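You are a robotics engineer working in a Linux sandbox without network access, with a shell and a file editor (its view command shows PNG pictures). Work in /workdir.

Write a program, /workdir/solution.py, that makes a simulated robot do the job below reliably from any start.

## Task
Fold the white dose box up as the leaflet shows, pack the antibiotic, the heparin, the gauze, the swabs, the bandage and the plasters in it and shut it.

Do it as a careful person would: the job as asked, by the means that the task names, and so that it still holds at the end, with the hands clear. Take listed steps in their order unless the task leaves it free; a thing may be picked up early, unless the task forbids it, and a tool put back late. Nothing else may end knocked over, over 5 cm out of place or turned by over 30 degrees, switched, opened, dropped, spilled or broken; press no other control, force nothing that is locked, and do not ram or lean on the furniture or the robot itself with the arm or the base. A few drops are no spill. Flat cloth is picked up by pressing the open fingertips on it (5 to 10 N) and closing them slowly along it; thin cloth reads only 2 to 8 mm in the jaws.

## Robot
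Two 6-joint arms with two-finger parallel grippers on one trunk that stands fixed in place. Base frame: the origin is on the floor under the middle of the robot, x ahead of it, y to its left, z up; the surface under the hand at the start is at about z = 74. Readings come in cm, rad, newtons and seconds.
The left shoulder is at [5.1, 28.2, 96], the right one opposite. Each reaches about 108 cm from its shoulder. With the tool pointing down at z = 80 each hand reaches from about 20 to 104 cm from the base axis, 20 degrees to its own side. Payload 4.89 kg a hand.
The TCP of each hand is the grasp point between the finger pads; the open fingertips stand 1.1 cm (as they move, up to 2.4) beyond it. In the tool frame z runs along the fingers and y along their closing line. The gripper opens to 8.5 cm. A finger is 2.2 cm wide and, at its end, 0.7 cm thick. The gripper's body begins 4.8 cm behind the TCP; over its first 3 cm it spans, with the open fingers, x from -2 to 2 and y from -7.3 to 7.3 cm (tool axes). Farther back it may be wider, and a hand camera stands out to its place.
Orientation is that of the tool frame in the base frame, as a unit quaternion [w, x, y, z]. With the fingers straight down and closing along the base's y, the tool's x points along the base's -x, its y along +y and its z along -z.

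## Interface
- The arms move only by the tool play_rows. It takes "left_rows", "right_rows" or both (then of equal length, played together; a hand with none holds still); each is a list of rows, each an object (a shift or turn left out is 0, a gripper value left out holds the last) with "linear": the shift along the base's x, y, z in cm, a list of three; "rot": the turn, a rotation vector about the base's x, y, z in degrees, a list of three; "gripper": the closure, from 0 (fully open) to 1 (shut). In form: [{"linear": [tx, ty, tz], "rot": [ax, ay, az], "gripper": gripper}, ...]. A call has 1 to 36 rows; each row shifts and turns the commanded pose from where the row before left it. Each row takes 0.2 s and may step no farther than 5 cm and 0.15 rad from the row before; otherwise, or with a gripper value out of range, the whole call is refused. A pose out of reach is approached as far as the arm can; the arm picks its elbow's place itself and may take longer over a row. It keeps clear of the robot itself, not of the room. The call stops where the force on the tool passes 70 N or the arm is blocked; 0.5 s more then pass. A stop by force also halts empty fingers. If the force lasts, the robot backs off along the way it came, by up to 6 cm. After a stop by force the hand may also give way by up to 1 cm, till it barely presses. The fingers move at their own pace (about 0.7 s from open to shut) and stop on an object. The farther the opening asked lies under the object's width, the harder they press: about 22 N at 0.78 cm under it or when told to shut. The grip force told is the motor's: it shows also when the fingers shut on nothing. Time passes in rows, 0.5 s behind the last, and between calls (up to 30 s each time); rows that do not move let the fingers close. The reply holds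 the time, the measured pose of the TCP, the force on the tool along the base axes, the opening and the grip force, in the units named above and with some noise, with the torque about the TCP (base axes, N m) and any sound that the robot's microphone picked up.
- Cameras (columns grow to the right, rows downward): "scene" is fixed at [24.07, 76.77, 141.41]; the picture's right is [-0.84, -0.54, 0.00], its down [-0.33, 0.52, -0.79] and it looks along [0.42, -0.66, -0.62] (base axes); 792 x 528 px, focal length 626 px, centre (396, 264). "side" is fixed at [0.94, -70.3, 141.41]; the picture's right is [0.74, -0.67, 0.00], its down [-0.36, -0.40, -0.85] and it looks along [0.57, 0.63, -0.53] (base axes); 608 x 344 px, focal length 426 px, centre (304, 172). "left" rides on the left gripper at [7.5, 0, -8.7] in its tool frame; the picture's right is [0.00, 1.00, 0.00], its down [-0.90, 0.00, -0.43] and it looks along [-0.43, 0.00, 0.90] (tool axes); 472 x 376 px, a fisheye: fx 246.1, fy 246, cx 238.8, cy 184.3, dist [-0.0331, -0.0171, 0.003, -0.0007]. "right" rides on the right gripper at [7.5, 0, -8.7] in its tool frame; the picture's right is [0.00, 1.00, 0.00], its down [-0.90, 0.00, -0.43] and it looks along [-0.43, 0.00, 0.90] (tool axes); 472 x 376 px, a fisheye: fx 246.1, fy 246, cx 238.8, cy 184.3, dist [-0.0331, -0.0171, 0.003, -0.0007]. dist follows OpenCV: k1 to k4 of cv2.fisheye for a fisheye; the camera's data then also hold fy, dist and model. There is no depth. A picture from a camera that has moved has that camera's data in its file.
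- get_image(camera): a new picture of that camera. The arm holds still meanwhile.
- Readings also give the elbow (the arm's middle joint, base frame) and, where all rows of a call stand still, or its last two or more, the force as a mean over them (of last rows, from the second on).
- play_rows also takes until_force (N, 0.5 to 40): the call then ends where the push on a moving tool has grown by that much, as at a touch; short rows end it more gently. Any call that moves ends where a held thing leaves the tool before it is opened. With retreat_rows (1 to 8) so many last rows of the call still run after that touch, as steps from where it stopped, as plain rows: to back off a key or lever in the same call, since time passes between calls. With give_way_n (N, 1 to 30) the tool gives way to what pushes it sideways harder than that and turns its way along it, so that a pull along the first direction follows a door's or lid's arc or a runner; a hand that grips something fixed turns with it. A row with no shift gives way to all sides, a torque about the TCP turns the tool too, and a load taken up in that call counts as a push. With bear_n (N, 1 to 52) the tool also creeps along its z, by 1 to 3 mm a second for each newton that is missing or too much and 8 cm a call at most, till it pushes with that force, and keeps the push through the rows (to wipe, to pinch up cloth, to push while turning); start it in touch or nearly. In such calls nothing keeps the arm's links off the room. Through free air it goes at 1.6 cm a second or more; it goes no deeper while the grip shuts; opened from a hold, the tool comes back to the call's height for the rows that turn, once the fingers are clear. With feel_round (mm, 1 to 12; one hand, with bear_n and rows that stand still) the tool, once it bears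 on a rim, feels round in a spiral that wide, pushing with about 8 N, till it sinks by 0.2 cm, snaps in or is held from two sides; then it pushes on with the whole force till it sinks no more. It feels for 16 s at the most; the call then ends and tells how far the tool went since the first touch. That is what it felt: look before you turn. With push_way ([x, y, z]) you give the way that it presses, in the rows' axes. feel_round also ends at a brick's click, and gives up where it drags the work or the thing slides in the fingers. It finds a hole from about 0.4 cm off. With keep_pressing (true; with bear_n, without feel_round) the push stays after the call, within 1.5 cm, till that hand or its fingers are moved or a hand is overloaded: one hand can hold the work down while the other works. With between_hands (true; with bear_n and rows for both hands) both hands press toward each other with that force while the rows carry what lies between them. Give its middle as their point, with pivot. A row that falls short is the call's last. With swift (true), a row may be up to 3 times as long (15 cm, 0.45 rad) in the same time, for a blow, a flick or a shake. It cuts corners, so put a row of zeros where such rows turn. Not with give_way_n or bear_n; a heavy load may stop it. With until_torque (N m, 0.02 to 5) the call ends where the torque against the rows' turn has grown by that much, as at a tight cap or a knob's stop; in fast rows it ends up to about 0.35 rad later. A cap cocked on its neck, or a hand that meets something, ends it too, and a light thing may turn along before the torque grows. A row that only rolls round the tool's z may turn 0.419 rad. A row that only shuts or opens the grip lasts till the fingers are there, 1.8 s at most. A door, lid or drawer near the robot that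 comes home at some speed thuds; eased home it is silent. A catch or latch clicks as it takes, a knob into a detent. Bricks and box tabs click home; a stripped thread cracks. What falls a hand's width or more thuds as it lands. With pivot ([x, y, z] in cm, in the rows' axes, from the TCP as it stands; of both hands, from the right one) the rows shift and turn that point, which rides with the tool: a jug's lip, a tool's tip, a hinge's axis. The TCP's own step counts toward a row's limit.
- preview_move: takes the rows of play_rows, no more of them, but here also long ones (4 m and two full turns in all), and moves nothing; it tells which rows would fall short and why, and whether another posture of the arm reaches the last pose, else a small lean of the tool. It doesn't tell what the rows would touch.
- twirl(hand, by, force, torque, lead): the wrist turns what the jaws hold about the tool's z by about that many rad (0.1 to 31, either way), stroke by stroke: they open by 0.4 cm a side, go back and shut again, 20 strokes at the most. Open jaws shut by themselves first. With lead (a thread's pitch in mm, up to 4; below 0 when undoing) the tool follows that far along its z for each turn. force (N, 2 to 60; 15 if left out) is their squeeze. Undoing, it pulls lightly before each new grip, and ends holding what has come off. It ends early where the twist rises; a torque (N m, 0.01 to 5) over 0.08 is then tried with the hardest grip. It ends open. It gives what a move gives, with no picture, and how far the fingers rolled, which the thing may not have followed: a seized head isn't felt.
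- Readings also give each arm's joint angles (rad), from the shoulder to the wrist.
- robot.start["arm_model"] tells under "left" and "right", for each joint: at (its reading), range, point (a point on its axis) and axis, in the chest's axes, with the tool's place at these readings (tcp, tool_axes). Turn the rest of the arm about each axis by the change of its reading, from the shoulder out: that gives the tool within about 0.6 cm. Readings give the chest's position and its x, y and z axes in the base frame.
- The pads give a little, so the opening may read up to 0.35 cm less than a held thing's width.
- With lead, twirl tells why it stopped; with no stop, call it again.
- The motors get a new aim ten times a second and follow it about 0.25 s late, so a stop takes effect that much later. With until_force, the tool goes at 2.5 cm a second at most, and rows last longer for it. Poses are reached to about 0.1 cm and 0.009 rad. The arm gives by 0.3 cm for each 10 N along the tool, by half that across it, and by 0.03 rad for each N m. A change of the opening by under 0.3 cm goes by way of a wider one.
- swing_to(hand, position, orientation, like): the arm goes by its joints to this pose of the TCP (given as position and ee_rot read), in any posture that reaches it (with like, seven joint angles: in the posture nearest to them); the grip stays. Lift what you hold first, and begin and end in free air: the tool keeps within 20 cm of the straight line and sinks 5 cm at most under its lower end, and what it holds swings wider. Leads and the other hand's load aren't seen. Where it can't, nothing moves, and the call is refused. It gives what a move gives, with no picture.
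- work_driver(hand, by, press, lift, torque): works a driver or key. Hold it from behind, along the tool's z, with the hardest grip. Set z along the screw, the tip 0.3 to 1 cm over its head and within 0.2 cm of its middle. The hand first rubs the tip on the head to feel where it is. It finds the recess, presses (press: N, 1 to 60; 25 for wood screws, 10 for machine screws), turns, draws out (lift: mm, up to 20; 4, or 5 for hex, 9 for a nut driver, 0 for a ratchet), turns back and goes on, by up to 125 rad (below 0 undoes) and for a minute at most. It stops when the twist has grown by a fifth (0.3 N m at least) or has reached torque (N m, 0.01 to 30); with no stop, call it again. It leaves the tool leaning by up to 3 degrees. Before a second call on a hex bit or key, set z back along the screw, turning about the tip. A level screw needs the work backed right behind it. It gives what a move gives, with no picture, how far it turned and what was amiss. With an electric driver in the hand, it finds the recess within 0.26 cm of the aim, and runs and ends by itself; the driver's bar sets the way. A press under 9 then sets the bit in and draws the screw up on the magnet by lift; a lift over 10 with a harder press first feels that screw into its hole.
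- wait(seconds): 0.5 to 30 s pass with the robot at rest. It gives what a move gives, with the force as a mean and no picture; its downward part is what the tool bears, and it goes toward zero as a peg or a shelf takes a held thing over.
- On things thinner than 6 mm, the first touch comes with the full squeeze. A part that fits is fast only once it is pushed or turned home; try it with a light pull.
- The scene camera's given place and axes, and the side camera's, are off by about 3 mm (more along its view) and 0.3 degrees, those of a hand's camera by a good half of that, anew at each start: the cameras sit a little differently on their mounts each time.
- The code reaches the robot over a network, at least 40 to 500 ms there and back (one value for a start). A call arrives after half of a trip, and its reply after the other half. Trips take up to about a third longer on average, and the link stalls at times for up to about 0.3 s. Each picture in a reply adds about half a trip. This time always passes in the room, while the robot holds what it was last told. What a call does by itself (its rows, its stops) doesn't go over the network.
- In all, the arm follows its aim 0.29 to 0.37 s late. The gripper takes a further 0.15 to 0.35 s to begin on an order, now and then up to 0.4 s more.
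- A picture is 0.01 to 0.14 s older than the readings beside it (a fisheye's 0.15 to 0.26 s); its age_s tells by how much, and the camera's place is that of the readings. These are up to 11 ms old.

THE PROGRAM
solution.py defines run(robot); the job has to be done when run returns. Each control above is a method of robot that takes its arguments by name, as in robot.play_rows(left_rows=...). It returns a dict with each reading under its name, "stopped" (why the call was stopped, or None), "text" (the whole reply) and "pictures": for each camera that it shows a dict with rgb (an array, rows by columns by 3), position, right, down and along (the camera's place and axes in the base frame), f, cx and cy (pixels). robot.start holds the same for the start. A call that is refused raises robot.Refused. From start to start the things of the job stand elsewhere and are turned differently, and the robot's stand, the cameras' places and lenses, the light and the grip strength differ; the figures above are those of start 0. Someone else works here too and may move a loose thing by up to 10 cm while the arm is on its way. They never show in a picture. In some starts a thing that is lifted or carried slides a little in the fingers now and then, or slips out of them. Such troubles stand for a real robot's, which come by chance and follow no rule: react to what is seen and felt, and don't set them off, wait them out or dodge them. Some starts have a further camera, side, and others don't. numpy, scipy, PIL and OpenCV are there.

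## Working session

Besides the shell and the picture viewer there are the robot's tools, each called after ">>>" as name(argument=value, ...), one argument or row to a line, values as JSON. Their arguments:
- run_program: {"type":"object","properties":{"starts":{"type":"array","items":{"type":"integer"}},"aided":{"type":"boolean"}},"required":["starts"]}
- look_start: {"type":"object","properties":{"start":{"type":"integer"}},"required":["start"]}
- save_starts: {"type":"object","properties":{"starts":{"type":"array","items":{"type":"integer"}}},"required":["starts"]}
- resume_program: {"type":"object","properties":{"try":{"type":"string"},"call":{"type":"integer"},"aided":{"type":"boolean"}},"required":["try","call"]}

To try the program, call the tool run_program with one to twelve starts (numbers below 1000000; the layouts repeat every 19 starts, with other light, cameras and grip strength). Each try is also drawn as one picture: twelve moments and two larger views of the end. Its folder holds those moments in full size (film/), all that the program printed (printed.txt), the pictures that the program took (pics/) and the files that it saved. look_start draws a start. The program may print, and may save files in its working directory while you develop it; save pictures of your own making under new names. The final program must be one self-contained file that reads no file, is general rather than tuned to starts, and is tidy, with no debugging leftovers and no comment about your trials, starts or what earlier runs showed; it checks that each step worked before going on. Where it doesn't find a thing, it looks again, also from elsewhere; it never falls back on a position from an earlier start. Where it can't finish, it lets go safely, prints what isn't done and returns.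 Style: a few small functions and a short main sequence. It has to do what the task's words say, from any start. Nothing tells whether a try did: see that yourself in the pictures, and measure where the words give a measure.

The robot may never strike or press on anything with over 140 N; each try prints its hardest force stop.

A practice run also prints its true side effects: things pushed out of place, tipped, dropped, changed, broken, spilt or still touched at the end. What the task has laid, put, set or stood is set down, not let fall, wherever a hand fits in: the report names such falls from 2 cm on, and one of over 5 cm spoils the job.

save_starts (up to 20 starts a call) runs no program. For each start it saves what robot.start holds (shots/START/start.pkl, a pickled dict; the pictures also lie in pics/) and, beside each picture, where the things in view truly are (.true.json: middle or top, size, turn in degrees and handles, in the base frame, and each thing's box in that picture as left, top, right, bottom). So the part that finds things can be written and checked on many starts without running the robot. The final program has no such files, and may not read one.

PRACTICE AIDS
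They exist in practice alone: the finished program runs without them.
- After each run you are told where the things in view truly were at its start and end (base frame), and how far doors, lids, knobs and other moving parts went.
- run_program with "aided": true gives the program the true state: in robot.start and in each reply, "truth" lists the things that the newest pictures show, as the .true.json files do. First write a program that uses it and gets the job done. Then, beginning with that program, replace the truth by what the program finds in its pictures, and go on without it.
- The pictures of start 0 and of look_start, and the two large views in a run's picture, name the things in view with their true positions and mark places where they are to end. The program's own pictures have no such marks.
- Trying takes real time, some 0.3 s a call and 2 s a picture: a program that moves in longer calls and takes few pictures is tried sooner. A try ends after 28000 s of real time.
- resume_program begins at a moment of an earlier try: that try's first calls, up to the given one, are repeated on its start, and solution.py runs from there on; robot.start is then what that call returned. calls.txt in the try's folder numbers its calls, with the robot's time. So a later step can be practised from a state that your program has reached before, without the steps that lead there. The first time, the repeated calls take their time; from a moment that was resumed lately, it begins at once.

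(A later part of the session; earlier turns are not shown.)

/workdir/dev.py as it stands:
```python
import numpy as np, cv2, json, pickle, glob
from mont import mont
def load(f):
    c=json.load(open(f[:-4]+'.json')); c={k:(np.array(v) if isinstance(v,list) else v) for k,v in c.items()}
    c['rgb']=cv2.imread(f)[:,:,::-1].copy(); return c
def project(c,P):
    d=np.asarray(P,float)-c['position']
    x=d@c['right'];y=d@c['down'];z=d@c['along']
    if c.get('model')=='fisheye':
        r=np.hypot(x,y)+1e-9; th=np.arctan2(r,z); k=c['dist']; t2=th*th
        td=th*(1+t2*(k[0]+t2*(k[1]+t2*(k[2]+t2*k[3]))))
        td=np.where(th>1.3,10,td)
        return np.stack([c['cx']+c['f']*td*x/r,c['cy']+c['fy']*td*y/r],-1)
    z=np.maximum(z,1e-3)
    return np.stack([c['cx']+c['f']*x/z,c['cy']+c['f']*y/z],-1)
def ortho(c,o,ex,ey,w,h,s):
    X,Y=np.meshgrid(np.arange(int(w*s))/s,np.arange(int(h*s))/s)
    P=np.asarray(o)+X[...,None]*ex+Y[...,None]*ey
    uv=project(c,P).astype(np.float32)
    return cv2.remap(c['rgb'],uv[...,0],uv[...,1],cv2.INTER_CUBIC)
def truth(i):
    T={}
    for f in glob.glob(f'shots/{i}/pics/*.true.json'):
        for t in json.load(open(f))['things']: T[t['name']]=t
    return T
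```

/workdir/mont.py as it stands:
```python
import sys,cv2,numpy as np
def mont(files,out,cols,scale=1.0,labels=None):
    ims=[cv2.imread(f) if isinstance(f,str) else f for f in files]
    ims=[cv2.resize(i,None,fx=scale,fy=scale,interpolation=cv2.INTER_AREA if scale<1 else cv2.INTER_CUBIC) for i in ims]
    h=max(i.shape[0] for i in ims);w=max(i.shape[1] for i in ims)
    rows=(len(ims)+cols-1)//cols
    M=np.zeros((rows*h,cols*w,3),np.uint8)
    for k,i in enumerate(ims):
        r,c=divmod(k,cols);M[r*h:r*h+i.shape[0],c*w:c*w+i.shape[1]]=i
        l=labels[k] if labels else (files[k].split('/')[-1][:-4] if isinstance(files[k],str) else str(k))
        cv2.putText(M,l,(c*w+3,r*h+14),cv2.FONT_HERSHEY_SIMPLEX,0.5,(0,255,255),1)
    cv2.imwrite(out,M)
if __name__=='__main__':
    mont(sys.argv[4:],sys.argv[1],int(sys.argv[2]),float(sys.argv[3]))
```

```bash
cd /workdir && python - <<'E'
import pickle,numpy as np
from scipy.spatial.transform import Rotation as Rot
np.set_printoptions(precision=2,suppress=True,linewidth=200)
for i in range(19):
    s=pickle.load(open(f'shots/{i}/start.pkl','rb')); c=s['pictures']['left']; q=s['left_ee_rot']; R=Rot.from_quat([*q[1:],q[0]])
    print(i,R.inv().apply(np.array(c['position'])-s['left_position']),R.inv().apply(c['along']),c['rgb'].shape[:2],round(c['f']),c.get('model'),'|',s['left_position'],s['right_position'],list(s['pictures']))
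print(c.keys(), s.keys())
E
```

```text
0 [ 7.57  0.01 -8.74] [-0.43 -0.    0.9 ] (376, 472) 246 fisheye | [60.89, 25.13, 106.83] [53.37, -17.1, 107.94] ['scene', 'right', 'left', 'side']
1 [ 7.43  0.   -8.75] [-0.43  0.    0.9 ] (376, 472) 246 fisheye | [51.83, 29.87, 100.16] [70.56, -29.28, 103.11] ['scene', 'right', 'left', 'side']
2 [ 7.58 -0.07 -8.75] [-0.43  0.    0.9 ] (376, 472) 246 fisheye | [52.63, 19.3, 102.83] [56.63, -25.06, 101.87] ['scene', 'right', 'left', 'side']
3 [ 7.41  0.07 -8.74] [-0.43 -0.    0.9 ] (376, 472) 246 fisheye | [66.11, 31.04, 98.8] [55.84, -30.34, 103.17] ['scene', 'right', 'left', 'side']
4 [ 7.46 -0.02 -8.72] [-0.43 -0.    0.9 ] (376, 472) 246 fisheye | [65.64, 28.49, 103.18] [53.16, -17.74, 104.71] ['scene', 'right', 'left', 'side']
5 [ 7.45  0.   -8.75] [-0.43 -0.    0.9 ] (376, 472) 246 fisheye | [55.05, 10.55, 105.07] [68.01, -35.53, 102.92] ['scene', 'right', 'left', 'side']
6 [ 7.6   0.04 -8.73] [-0.43 -0.    0.9 ] (376, 472) 246 fisheye | [54.72, 23.78, 101.96] [65.71, -16.6, 98.78] ['scene', 'right', 'left', 'side']
7 [ 7.59 -0.04 -8.74] [-0.43  0.    0.9 ] (376, 472) 246 fisheye | [53.37, 17.18, 99.26] [60.73, -41.72, 102.16] ['scene', 'right', 'left', 'side']
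8 [ 7.47 -0.02 -8.76] [-0.43  0.    0.9 ] (376, 472) 246 fisheye | [62.56, 31.75, 100.63] [65.77, -25.65, 105.4] ['scene', 'right', 'left', 'side']
9 [ 7.49  0.12 -8.73] [-0.43 -0.    0.9 ] (376, 472) 246 fisheye | [52.31, 28.77, 101.5] [61.62, -20.13, 101.21] ['scene', 'right', 'left', 'side']
10 [ 7.4   0.02 -8.74] [-0.43  0.    0.9 ] (376, 472) 246 fisheye | [62.14, 30.93, 106.82] [61.02, -23.96, 97.37] ['scene', 'right', 'left', 'side']
11 [ 7.5  -0.07 -8.74] [-0.43  0.    0.9 ] (376, 472) 246 fisheye | [51.0, 23.29, 103.52] [56.52, -29.88, 107.47] ['scene', 'right', 'left', 'side']
12 [ 7.46  0.06 -8.75] [-0.43 -0.    0.9 ] (376, 472) 246 fisheye | [66.48, 30.18, 102.34] [57.53, -30.35, 107.38] ['scene', 'right', 'left', 'side']
13 [ 7.48 -0.02 -8.77] [-0.43 -0.    0.9 ] (376, 472) 246 fisheye | [54.32, 34.34, 100.15] [59.18, -24.21, 98.18] ['scene', 'right', 'left', 'side']
14 [ 7.52 -0.1  -8.75] [-0.43 -0.    0.9 ] (376, 472) 246 fisheye | [56.84, 20.89, 100.04] [55.59, -41.07, 97.24] ['scene', 'right', 'left', 'side']
15 [ 7.46 -0.05 -8.75] [-0.43 -0.    0.9 ] (376, 472) 246 fisheye | [66.44, 45.69, 105.52] [64.2, -20.51, 104.04] ['scene', 'right', 'left', 'side']
16 [ 7.45 -0.06 -8.74] [-0.43 -0.    0.9 ] (376, 472) 246 fisheye | [53.7, 16.12, 106.25] [56.47, -25.61, 103.69] ['scene', 'right', 'left', 'side']
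17 [ 7.44  0.09 -8.73] [-0.43 -0.    0.9 ] (376, 472) 246 fisheye | [61.42, 31.96, 98.87] [61.0, -32.57, 108.03] ['scene', 'right', 'left', 'side']
18 [ 7.51 -0.04 -8.73] [-0.43  0.    0.9 ] (376, 472) 246 fisheye | [54.36, 13.6, 107.62] [59.44, -33.02, 100.09] ['scene', 'right', 'left', 'side']
dict_keys(['position', 'right', 'down', 'along', 'f', 'cx', 'cy', 'fy', 'dist', 'model', 'age_s', 'rgb']) dict_keys(['stopped', 'text', 't', 'left_position', 'left_ee_rot', 'left_force', 'left_moment', 'left_opening', 'left_grasp_force', 'left_joint angles', 'left_elbow', 'right_position', 'right_ee_rot', 'right_force', 'right_moment', 'right_opening', 'right_grasp_force', 'right_joint angles', 'right_elbow', 'chest position', 'chest axes', 'pictures', 'arm_model'])
```

```bash
cd /workdir && python - <<'E'
from dev import *
import collections
S=collections.defaultdict(list); TB=[]
for i in range(19):
    T=truth(i)
    for cam in('left','right'):
        c=load(f'shots/{i}/pics/000_{cam}.png'); im=c['rgb'].astype(np.float32)
        g=im[60:220,80:400].reshape(-1,3); g=g[g.min(1)>40]; wb=np.median(g/g.mean(1,keepdims=True),0); TB.append([*wb,np.percentile(g.mean(1),20),np.percentile(g.mean(1),90)])
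        hsv=cv2.cvtColor(im/wb/255,cv2.COLOR_RGB2HSV)
        for t in json.load(open(f'shots/{i}/pics/000_{cam}.true.json'))['things']:
            if 'dose' in t['name']: continue
            u,v=project(c,np.array(t['centre'])).astype(int)
            if not(15<u<457 and 15<v<250): continue
            w=hsv[v-12:v+12,u-12:u+12].reshape(-1,3); w=w[(w[:,1]>0.35)&(w[:,2]>0.15)]
            if len(w)>40:
                h=(w[:,0]+30)%360-30; S[t['name']].append([*np.percentile(h,[5,50,95]),*np.percentile(w[:,1],[50,90]),*np.percentile(w[:,2],[10,50])])
np.set_printoptions(precision=2,suppress=True,linewidth=200)
for k,v in S.items(): v=np.array(v); print(k,len(v),v.min(0),v.max(0))
TB=np.array(TB); print(TB.min(0),TB.max(0))
E
```

```text
antibiotic 19 [40.5  42.91 44.26  0.47  0.52  0.25  0.48] [51.48 54.79 56.54  0.66  0.82  0.84  1.  ]
heparin 16 [207.98 212.55 214.91   0.43   0.49   0.24   0.32] [216.64 217.82 219.38   0.61   0.7    0.69   0.92]
gauze 13 [119.82 130.21 132.01   0.37   0.39   0.22   0.26] [138.69 139.82 141.73   0.5    0.57   0.65   0.72]
swabs 23 [-1.75  1.11  2.12  0.4   0.46  0.27  0.36] [3.52 4.6  7.37 0.61 0.71 0.87 0.94]
bandage 18 [20.47 23.26 25.24  0.53  0.6   0.29  0.41] [27.73 32.3  35.6   0.71  0.85  0.9   0.97]
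plasters 15 [251.71 254.57 256.23   0.37   0.4    0.27   0.32] [263.32 264.9  267.38   0.47   0.53   0.71   0.8 ]
[  0.93   0.99   0.89  94.33 140.67] [  1.1    1.02   1.05 160.67 238.33]
```

```bash
cd /workdir && ls && cat lib.py && cat steps.py
```

```text
dev.py
exp.py
k2.py
k3.py
k4.py
k5.py
k6.py
kin.py
last.sh
lib.py
maps.py
mont.py
pics
runs
shots
solution.py
start0
steps.py
v
import numpy as np, cv2, pickle, time
T0=time.time()
LOG=open('log.txt','w')
def log(*a): print(*a,file=LOG,flush=True)
from scipy.spatial.transform import Rotation as Rot, Slerp
def quat_R(q): return Rot.from_quat([q[1],q[2],q[3],q[0]])
DOWN=Rot.from_quat([0,1,0,0])
def rx(a): return Rot.from_euler('x',a,degrees=True)
def ry(a): return Rot.from_euler('y',a,degrees=True)
def rz(a): return Rot.from_euler('z',a,degrees=True)
A=lambda *a: np.array(a,float)
np.set_printoptions(precision=2,suppress=True,linewidth=200)
TIP=2.4
WATCH=['wall','front ear','side']
class Bot:
    def __init__(s,robot):
        s.r=robot; s.last=robot.start; s.p={}; s.R={}; s.parts={}
        for h in('left','right'): s.sync(h)
        s.frame()
    def sync(s,h):
        s.p[h]=np.array(s.last[h+'_position'],float); s.R[h]=quat_R(s.last[h+'_ee_rot'])
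    def truth(s): return {t['name'].replace('white dose box','').strip():t for t in s.last['truth']}
    def frame(s):
        T=s.truth()
        if '' not in T: return
        b=T['']; s.o=A(b['centre'][0],b['centre'][1],74); yaw=b['yaw']-180
        s.B=rz(yaw); num=0;den=30.
        for k,m in(('inner wall',(0,15.65)),('wall top',(0,14.95)),('lid flap',(0,-33.25)),('lid',(0,-14.95)),('front wall',(0,9.65)),('back wall',(0,-9.65)),('left side',(11.15,0)),('right side',(-11.15,0))):
            if k in T:
                q=s.B.inv().apply(np.array(T[k]['pivot'])-s.o)
                if m[0]==0: num+=-q[0]*q[1]; den+=q[1]**2
                else: num+=q[0]*q[1]; den+=q[0]**2
        s.B=rz(yaw+np.clip(np.degrees(num/den),-.5,.5))
    def tip(s,h):
        R=quat_R(s.last[h+'_ee_rot'])
        return s.B.inv().apply(np.array(s.last[h+'_position'])+R.apply([0,0,TIP])-s.o)
    def force(s,h): return s.B.inv().apply(s.last[h+'_force'])
    def rows(s,h,pts,step,g):
        rows=[];p,R=s.p[h],s.R[h]
        for q,Q in pts:
            Q=s.B*Q*DOWN; q=s.o+s.B.apply(q)
            t0=p+R.apply([0,0,TIP]); rv=(Q*R.inv()).as_rotvec()
            n=int(max(1,np.ceil(np.linalg.norm(q-t0)/step),np.ceil(np.linalg.norm(rv)/0.14)))
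            for k in range(1,n+1):
                Rk=Rot.from_rotvec(rv*k/n)*R; pk=t0+(q-t0)*k/n-Rk.apply([0,0,TIP])
                rows.append((pk,Rk))
            p,R=rows[-1]
        return rows
    def play(s,P,g=None,tag='',**kw):
        n=max(len(v) for v in P.values())
        for a in range(0,n,36):
            args={}
            for h,v in P.items():
                rr=[]
                for k in range(a,min(n,a+36)):
                    p,R=v[min(k,len(v)-1)]
                    row={'linear':[float(x) for x in p-s.p[h]],'rot':[float(x) for x in (R*s.R[h].inv()).as_rotvec(degrees=True)]}
                    if g is not None: row['gripper']=float(g[min(k,len(g)-1)]) if hasattr(g,'__len__') else g
                    rr.append(row); s.p[h],s.R[h]=p,R
                args[h+'_rows']=rr
            s.last=s.r.play_rows(**args,**kw)
            if s.last['stopped'] or 'bear_n' in kw or 'out of reach' in s.last['text']:
                for h in P: s.sync(h)
                break
        s.show(tag,list(P))
        return s.last
    def go(s,h,pts,g=None,step=4,tag='',**kw):
        return s.play({h:s.rows(h,pts,step,g)},g,tag,**kw)
    def show(s,tag,hs=('left','right')):
        L=s.last; T=s.truth()
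        extra=[l for l in L['text'].split('\n') if not l.startswith(('t:','stops so','left_','right_','chest','left joints','right joints','taken'))]
        b=T.get('',{})
        if 'lid' in T and 'back wall' not in T:
            q=s.B.inv().apply(np.array(T['lid']['pivot'])-s.o); T['back wall']={'now':round(float(np.degrees(np.arctan2(q[2]-0.15,-9.65-q[1]))))}
        log(f"[{L['t']} w{time.time()-T0:.0f}] {tag}",' '.join(f"{h[0]}:{s.tip(h)} F{s.force(h).round(1)} o{L[h+'_opening']}" for h in hs),'|',' '.join(extra).replace('the force on the tool changed by as much as was asked; the commanded pose now lies on the row','F').replace("'s line, as far along as the tool got",'')[:160],'| box',b.get('centre'),b.get('yaw'),b.get('tilt'),{''.join(w[0] for w in k.split())if len(k.split())>1 else k:t['now'] for k,t in T.items() if 'now' in t and abs(t['now'])>0.5 and any(w in k for w in WATCH)})
    def pic(s,c):
        r=s.r.get_image(camera=c); s.last['truth']=r.get('truth'); pickle.dump((c,{k:v for k,v in r.items() if k!='pictures'},{k:v for k,v in s.last.items() if k!='pictures'},r['pictures'][c]),open(f'pic_{s.last["t"]:06.1f}_{c}.pkl','wb')); return r['pictures'][c]
    def wait(s,t,tag='wait'):
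        s.last=s.r.wait(seconds=t); s.show(tag)
    def press(s,h,n,rows=4,tag='press',**kw):
        s.last=s.r.play_rows(**{h+'_rows':[{}]*rows},bear_n=n,keep_pressing=True,**kw); s.sync(h); s.show(tag)
UP=A(0,0,1)
def G(o): return float(np.clip(1-o/8.5,0,1))
def pin(b,h,u,v,lean=35,n=40):
    R=rx(-lean if h=='left' else lean)
    b.go(h,[(A(u,v,12),R),(A(u,v,0.9),R)],g=1,tag='to pin')
    b.press(h,n,8,push_way=[0,0,-1])
def unpin(b,h,z=14):
    R=b.B.inv()*b.R[h]*DOWN.inv()
    b.go(h,[(b.tip(h)+A(0,0,2.5),R),(b.tip(h)+A(0,0,z),R)],tag='unpin'); b.sync(h)
U,V=A(1,0,0),A(0,1,0)
def cs(a): return np.cos(np.radians(a)),np.sin(np.radians(a))
def touch(p,n,R):
    """tip pose whose leading corner lies on p of a face with normal n"""
    x,y=R.apply(U),R.apply(V)
    return (p+1.1*np.clip(n@x/0.3,-1,1)*x+0.7*np.clip(n@y/0.3,-1,1)*y,R)
def on(hinge,e0,e1,r,a,R):
    c,s=cs(a); n=e0*s-e1*c
    return touch(hinge+r*(e0*c+e1*s)+0.15*n,n,R)
def bear(b,h,n,way,rows,tag):
    b.last=b.r.play_rows(**{h+'_rows':[{}]*rows},bear_n=n,push_way=[float(x) for x in b.B.apply(way)]); b.show(tag,[h])
def pry(b,h,edge,out,R,path,rock,N,high=(8,2)):
    """friction lift; path: (inward, up) offsets of the edge"""
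    k=np.cross(rock,out)[2]
    def pose(p,rho=6,psi=3):
        Q=rz(psi*k)*Rot.from_rotvec(np.cross(rock,UP)*rho,degrees=True)
        return (p+Q.apply(out*1.1+rock*0.7),Q*R)
    p0=edge+out*0.7
    b.go(h,[pose(p0+UP*z) for z in (*high,0.4)],g=1,tag='beside')
    bear(b,h,5,-UP,5,'down'); bear(b,h,N,-out,9,'edge')
    P=[p0+UP*(0.4+q[1])-out*q[0] for q in path]
    P=[pose(p) for p in P[:3]]+[pose(P[2],-28),pose(P[2],-28,-3)]+[pose(p,-28,-3) for p in P[3:]]
    b.go(h,P,tag='pry'); b.sync(h)
    b.p[h]=b.p[h]-np.array(b.last[h+'_force'])*0.02
    return b.force(h)@out>1.5
def side(b,h,sg,v,most=148,hold=5,N=16):
    R=rx(-28 if h=='left' else 28); out=A(sg,0,0); hinge=A(sg*11.15,v,0.15)
    path=[(5.35*(1-cs(a)[0]),5.35*cs(a)[1]+e) for a,e in [(3,.2),(6,.2),(9,.2)]+[(a,.5) for a in np.arange(13,46,4)]]
    for k in range(4):
        if pry(b,h,A(sg*16.5,v,0),out,rz(0),path,V if h=='left' else -V,N+2*k): break
        log('LOST'); b.go(h,[(b.tip(h)+UP*3+out,R)]); b.sync(h); b.frame()
    else: raise Exception
    P=[(hinge+out*(5.35*cs(a)[0]+1.1)+UP*z,R) for a,z in((62,3.7),(72,3.8),(81,3.9),(90,4))]
    P+=[on(hinge,out,UP,4,a,R) for a in np.linspace(100,most,9)]
    b.go(h,P,step=1.5,tag='over'); b.wait(hold)
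    b.go(h,P[:3:-3]+[(hinge+out*3+UP*4.,R),(hinge+out*3+UP*9,R)],tag='released'); b.sync(h)
def ear(b,h,su,sv,lean=15,gap=1.9):
    R=rx(-lean if h=='left' else lean)*rz(-90 if h=='left' else 90); o=5.0; H=A(su*11.15,sv*9.35,0)
    at=lambda a:(H+A(su*(-4*cs(a)[1]+o/2+0.35),sv*4*cs(a)[0],np.interp(a,(-45,100),(2.0,3.0))),R)
    end=H+A(su*(0.15-gap/2),-sv*3.8,3)
    p=at(135)[0]; n=6
    b.go(h,[(at(-45)[0]+UP*8,R),at(-45)]+[at(a) for a in np.linspace(-45,135,14)],g=G(o),tag='sweep')
    b.go(h,[(p+(end-p)*k/n,R) for k in range(1,n+1)]+[(end,R)]*5,g=[G(o+(gap-o)*k/n) for k in range(1,n+1)],tag='pinch')
    b.go(h,[(end+UP*4,R),(end+UP*8,R)],step=2,tag='off')
def chain(fw,wt,iw,L):
    """point L along the inner wall from its hinge"""
    return A(0,9.65,0.15)+sum(l*A(0,*cs(a)) for l,a in((5.3,fw),(0.7,fw+wt),(L,fw+wt+iw)))
def blend(keys,n):
    keys=np.array(keys,float); t=np.linspace(0,len(keys)-1,n)
    return np.stack([np.interp(t,np.arange(len(keys)),k) for k in keys.T],1)
def front(b,u=0):
    R=rz(-90)
    path=[(5.3*(1-cs(a)[0]),5.3*cs(a)[1]+e) for a,e in [(3,.2),(6,.2),(9,.2)]+[(a,.5) for a in np.arange(13,54,4)]]
    for k in range(3):
        if pry(b,'left',A(u,20.85,0),V,R,path,-U,16+k): break
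        log('LOST'); b.go('left',[(b.tip('left')+UP*2+V*3,R)]); b.sync('left'); b.frame()
    else: raise Exception
    b.go('left',[(A(u,22,4),R),(A(u,22.5,1.5),R)],step=1.5,tag='let go'); b.sync('left')
def at(f,w,i,L,lam,u=0):
    t=f+w+i
    R=rx(lam)*rz(-90);n=A(0,cs(t)[1],-cs(t)[0]); p=chain(f,w,i,L)+U*u-0.05*n
    x=R.apply(-U)
    return (p+1.1*x*np.clip(n@x/0.15,-1,1),R)
def curl(b,u=0):
    def edge(f,w,i,lam,ov):
        R=rx(lam)*rz(-90)
        return (chain(f,w,i,5.2)+U*u+R.apply([-(0.9+0.15*cs(f+w+i-lam)[1]),0,-ov]),R)
    p,R=edge(0,3,22,10,1.2)
    b.go('left',[(p+V*1.2,R)]+[edge(*k) for k in blend([(0,3,22,10,1.2),(0,12,45,20,1.3),(0,15,75,32,1.8)],7)],step=1.5,tag='curl')
    b.go('left',[edge(*k) for k in blend([(0,15,75,32,1.8),(0,17,103,34,2.4)],4)]+[edge(0,17,103,34,2.4)]*4,step=1.5,tag='curl')
def raise_front(b,u=0):
    h='left'; R=rx(-20)*rz(-90)
    def held(f,i,L=2.0): return (chain(f,5,i,L)+U*u,rx(f+5+i-90))
    def apex(f,ov):
        return (A(u,9.65,0.15)+5.95*A(0,*cs(f))+rx(-20).apply(A(0,1.25,-ov)),R)
    b.go(h,[(A(u,18.5,4),rx(15)*rz(-90)),(A(u,20.5,5),rz(-90)),(A(u,20,8),rx(-10)*rz(-60))],step=2,tag='back off'); b.sync(h)
    b.go(h,[held(0,57,8),held(0,57)],g=G(3.5),step=2,tag='straddle')
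    b.go(h,[held(0,57)]*3,g=1,tag='grip')
    b.go(h,[held(f,57-f*0.2) for f in(7,14,21,28,35,42,49,55,55)],step=2,tag='lift')
    assert b.truth()['front wall']['now']>25
    b.go(h,[held(f,55) for f in(45,37,30)],step=2,tag='lower')
    b.go(h,[held(30,55)]*4+[held(30,55,7)],g=G(3.5),step=2,tag='let go'); b.sync(h)
    b.go(h,[(A(u,20,10),R),(A(u,17.5,1.5),R)],g=1,step=2,tag='behind')
    b.go(h,[apex(30,1.0),apex(40,1.0),apex(50,1.0)],step=1,tag='apex50')
    b.go(h,[apex(60,1.0),apex(70,1.0),apex(80,0.8),apex(88,0.6),apex(88,0.6)],step=1,tag='apex88')
    assert b.truth()['front wall']['now']>75
def roll(b,u=0):
    h='left'
    b.go(h,[at(*k) for k in[(88,8,55,0,-20),(88,8,57,0.6,-10),(88,8,58,1.4,0),(88,9,60,2.6,5),(88,10,64,4.1,10)]],step=1,tag='out')
    for keys in [[(88,12,75,4.1,10),(88,13,85,4.1,10)],[(89,16,92,3.6,10),(89,22,98,3.2,10)],[(89,30,100,3.3,10),(89,38,102,3.7,12),(89,46,104,4.1,14)],[(89,55,105,4.2,14)],[(89,63,107,4.2,14)]]:
        r=b.go(h,[at(*k) for k in keys],tag='down %s'%(keys[-1],),until_force=25)
        if r['stopped'] or np.linalg.norm(b.force(h))>35: return
    p,R=at(89,63,107,4.2,14)
    for k in (0.4,0.8,1.1,1.4):
        r=b.go(h,[(p+V*k+UP*k*0.2,R)]*2,tag='push',until_force=15)
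        if r['stopped'] or 'click' in r['text'] or np.linalg.norm(b.force(h))>20: break
    b.pic('right')
    b.go(h,[(p-V*1.5,R)],tag='back')
    b.go(h,[(p-V*1.5+UP*10,rz(-90))],tag='up')
def bearmove(b,h,n,way,d,rows,tag,still=0,**kw):
    d=b.B.apply(d)/rows
    b.last=b.r.play_rows(**{h+'_rows':[{'linear':[float(x) for x in d]}]*rows+[{}]*still},bear_n=n,push_way=[float(x) for x in b.B.apply(way)],**kw); b.show(tag,[h])
def low(R):
    """offset of the lowest fingertip corner from the tip centre"""
    x,y=R.apply(U),R.apply(V)
    return -1.1*np.clip(x[2]/0.2,-1,1)*x-0.7*np.clip(y[2]/0.2,-1,1)*y
def crease(b,h,hinge,out,L,R0,rock,most,hold=3,N=16):
    R=Rot.from_rotvec(np.cross(rock,UP)*-28,degrees=True)*R0; hinge=hinge+UP*0.15
    path=[(L*(1-cs(a)[0]),L*cs(a)[1]+e) for a,e in [(3.5,.2),(7,.2),(10,.2)]+[(a,.5) for a in np.arange(14,47,4)]]
    for k in range(4):
        if pry(b,h,hinge+out*L-UP*0.15,out,R0,path,rock,N+2*k): break
        log('LOST'); b.go(h,[(b.tip(h)+UP*3+out,R)]); b.sync(h); b.frame()
    else: raise Exception
    r=L-1.3
    P=[(hinge+out*(L*cs(a)[0]+1.1)+UP*(r-z),R) for a,z in((62,.3),(72,.2),(81,.1),(90,0))]
    P+=[on(hinge,out,UP,r,a,R) for a in np.linspace(100,most,9)]
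    b.go(h,P,step=1.5,tag='over'); b.wait(hold)
    b.go(h,P[:3:-3]+[(hinge+out*4+UP*r,R),(hinge+out*4+UP*9,R)],tag='released'); b.sync(h)
def E(t): return A(0,-cs(t)[0],cs(t)[1])
def lidpt(bw,ld,L): return A(0,-9.65,0.15)+5.3*E(bw)+L*E(bw+ld)
def onlid(bw,ld,L,lean,u=0):
    R=rx(lean); n=E(bw+ld-90)
    return touch(lidpt(bw,ld,L)+U*u+0.15*n,n,R)
def lift_lid(b,af=88,top=48):
    h='right'
    def held(f,L=2.4): return (lidpt(f,0,18.3)+L*E(f+af),rx(90-f-af))
    b.go(h,[held(0,10),held(0)],g=G(3.5),step=3,tag='straddle')
    b.go(h,[held(0)]*3,g=1,tag='grip')
    b.go(h,[held(f) for f in np.linspace(0,top,13)],step=2,tag='lift')
    b.go(h,[held(f) for f in np.linspace(top,top*0.53,5)],step=2,tag='lower')
    b.go(h,[held(top*0.53)]*4+[held(top*0.53,8)],g=G(4),step=2,tag='let go'); b.sync(h)
def frameR(z,x):
    return Rot.from_matrix(np.stack([x,np.cross(z,x),z],1))*DOWN.inv()
def wingpose(su,a,phi,gam=50,s=15,r=2.0,back=0):
    es=E(phi); d=su*cs(a)[0]*U+cs(a)[1]*E(phi+90)
    z=-(cs(gam)[0]*d+cs(gam)[1]*es); x=cs(gam)[1]*d-cs(gam)[0]*es
    return A(su*10.75,-9.65,0.15)+s*es+r*d-z*back,frameR(z,x)
def lift_lid(b,a=68):
    h='right'; W=lambda f,back=0: wingpose(-1,a,f,back=back)
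    p,R=W(0)
    b.go(h,[(A(-12,-34,12),rx(15)),(p+A(-3,-3,7),R),W(0)],g=G(3),step=3,tag='straddle')
    b.go(h,[W(0)]*3,g=1,tag='grip')
    b.go(h,[W(f) for f in np.linspace(0,93,22)],step=2,tag='lift'); b.wait(2)
    b.go(h,[W(f) for f in np.linspace(93,45,9)],step=2,tag='lower')
    b.go(h,[W(45)]*4+[(W(45)[0]+A(-3,3,5),W(45)[1]),(W(45)[0]+A(-4,0,12),W(45)[1])],g=G(4),step=2,tag='let go'); b.sync(h)
def overbend(b,h,hinge,out,r,R,a0,most,hold=3):
    hinge=hinge+UP*0.15
    P=[on(hinge,out,UP,r,a,R) for a in np.linspace(100,most,9)]
    p=hinge+out*4.5+UP*r
    b.go(h,[(p+UP*7,R),(p,R),(hinge+out*1.2+UP*r,R)]+P,g=1,step=1.5,tag='over'); b.wait(hold)
    b.go(h,P[::-3]+[(p,R),(p+UP*7,R)],tag='released'); b.sync(h)
def shut(b,stop=15):
    h='right'
    b.go(h,[(A(-6,-38,27),rx(10)),(A(0,-40,12),rx(50)),(onlid(25,0,15,62)[0]-V*4,rx(62))],g=1,tag='behind')
    b.go(h,[onlid(f,0,np.interp(f,(25,70),(15,12)),np.interp(f,(25,90),(62,55))) for f in np.linspace(25,91,14)],step=2,tag='up90')
    assert b.truth()['lid']['centre'][2]>84
    b.go(h,[onlid(90,l,12,np.interp(l,(0,60),(55,40))) for l in np.linspace(0,34,6)],step=2,tag='34')
    for l in(41,48,56,64,72,78,84):
        r=b.go(h,[onlid(90,l,12,40)]*2,step=2,tag=str(l))
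        assert np.linalg.norm(b.force(h))<stop
```

```bash
cd /workdir; cat dev.py; cat mont.py; cat last.sh; cat exp.py
```

```text
import numpy as np, cv2, json, pickle, glob
from mont import mont
def load(f):
    c=json.load(open(f[:-4]+'.json')); c={k:(np.array(v) if isinstance(v,list) else v) for k,v in c.items()}
    c['rgb']=cv2.imread(f)[:,:,::-1].copy(); return c
def project(c,P):
    d=np.asarray(P,float)-c['position']
    x=d@c['right'];y=d@c['down'];z=d@c['along']
    if c.get('model')=='fisheye':
        r=np.hypot(x,y)+1e-9; th=np.arctan2(r,z); k=c['dist']; t2=th*th
        td=th*(1+t2*(k[0]+t2*(k[1]+t2*(k[2]+t2*k[3]))))
        td=np.where(th>1.3,10,td)
        return np.stack([c['cx']+c['f']*td*x/r,c['cy']+c['fy']*td*y/r],-1)
    z=np.maximum(z,1e-3)
    return np.stack([c['cx']+c['f']*x/z,c['cy']+c['f']*y/z],-1)
def ortho(c,o,ex,ey,w,h,s):
    X,Y=np.meshgrid(np.arange(int(w*s))/s,np.arange(int(h*s))/s)
    P=np.asarray(o)+X[...,None]*ex+Y[...,None]*ey
    uv=project(c,P).astype(np.float32)
    return cv2.remap(c['rgb'],uv[...,0],uv[...,1],cv2.INTER_CUBIC)
def truth(i):
    T={}
    for f in glob.glob(f'shots/{i}/pics/*.true.json'):
        for t in json.load(open(f))['things']: T[t['name']]=t
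    return T
import sys,cv2,numpy as np
def mont(files,out,cols,scale=1.0,labels=None):
    ims=[cv2.imread(f) if isinstance(f,str) else f for f in files]
    ims=[cv2.resize(i,None,fx=scale,fy=scale,interpolation=cv2.INTER_AREA if scale<1 else cv2.INTER_CUBIC) for i in ims]
    h=max(i.shape[0] for i in ims);w=max(i.shape[1] for i in ims)
    rows=(len(ims)+cols-1)//cols
    M=np.zeros((rows*h,cols*w,3),np.uint8)
    for k,i in enumerate(ims):
        r,c=divmod(k,cols);M[r*h:r*h+i.shape[0],c*w:c*w+i.shape[1]]=i
        l=labels[k] if labels else (files[k].split('/')[-1][:-4] if isinstance(files[k],str) else str(k))
        cv2.putText(M,l,(c*w+3,r*h+14),cv2.FONT_HERSHEY_SIMPLEX,0.5,(0,255,255),1)
    cv2.imwrite(out,M)
if __name__=='__main__':
    mont(sys.argv[4:],sys.argv[1],int(sys.argv[2]),float(sys.argv[3]))
#!/bin/bash
# usage: last.sh N [from] [to] : compact log of the Nth last run
d=$(ls -d runs/*/ | tail -$1 | head -1); echo $d
sed -n "${2:-1},${3:-999}p" ${d}log.txt | sed -E "s/ +/ /g; s/\[ /[/g; s/\| \| box \[([0-9.]+), ([-0-9.]+), [0-9.]+\] ([-0-9.]+) /| \1 \2 \3 /; s/'//g; s/ w[0-9]+\]/]/"
WATCH[:]=['back wall','lid','side']
def run(robot):
    b=Bot(robot); h='right'
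    overbend(b,h,A(-10.75,-27,0),-U,3.25,rx(28),60,172)
    b.go('right',[(A(-10,-36,10),rx(28)),(A(10,-36,10),rx(28))])
    overbend(b,h,A(10.75,-27,0),U,3.25,rx(28),60,172)
    b.go('right',[(A(10,-36,10),rx(28))])
    unpin(b,'left',14); R=rx(-15)*rz(-90); b.frame()
    b.go('left',[(A(4,0,14),R),(A(4,9.45,12),R),(A(4,9.5,6.5),R)],tag='to top'); b.press('left',15,8,push_way=[0,0,-1]); b.frame()
    lift_lid(b,92)
    shut(b)
    unpin(b,'left',16)
    b.go(h,[onlid(90,90,12,40)],tag='90')
    for n in(6,12): bear(b,h,n,-UP,10,'press')
    b.wait(10); b.sync(h); unpin(b,h,16); b.wait(3)
    b.pic('right')
```

```bash
cd /workdir && ls runs | tail -20; ls runs/037_start6 runs/042_start6; for r in 033 034 035 036 037 038; do echo == $r; ls runs/${r}_start6/*.py 2>/dev/null; done
```

```text
025_start1
025_start6
026_start0
026_start6
027_start6
028_start6
029_start6
030_start6
031_start6
032_start6
033_start6
034_start6
035_start6
036_start6
037_start6
038_start6
039_start6
040_start6
041_start6
042_start6
runs/037_start6:
calls.txt
film
film.png
log.txt
pic_0159.2_right.pkl
pics
printed.txt
solution.py

runs/042_start6:
calls.txt
film
film.png
log.txt
pic_0364.9_right.pkl
pics
printed.txt
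solution.py
== 033
runs/033_start6/solution.py
== 034
runs/034_start6/solution.py
== 035
runs/035_start6/solution.py
== 036
runs/036_start6/solution.py
== 037
runs/037_start6/solution.py
== 038
runs/038_start6/solution.py
```

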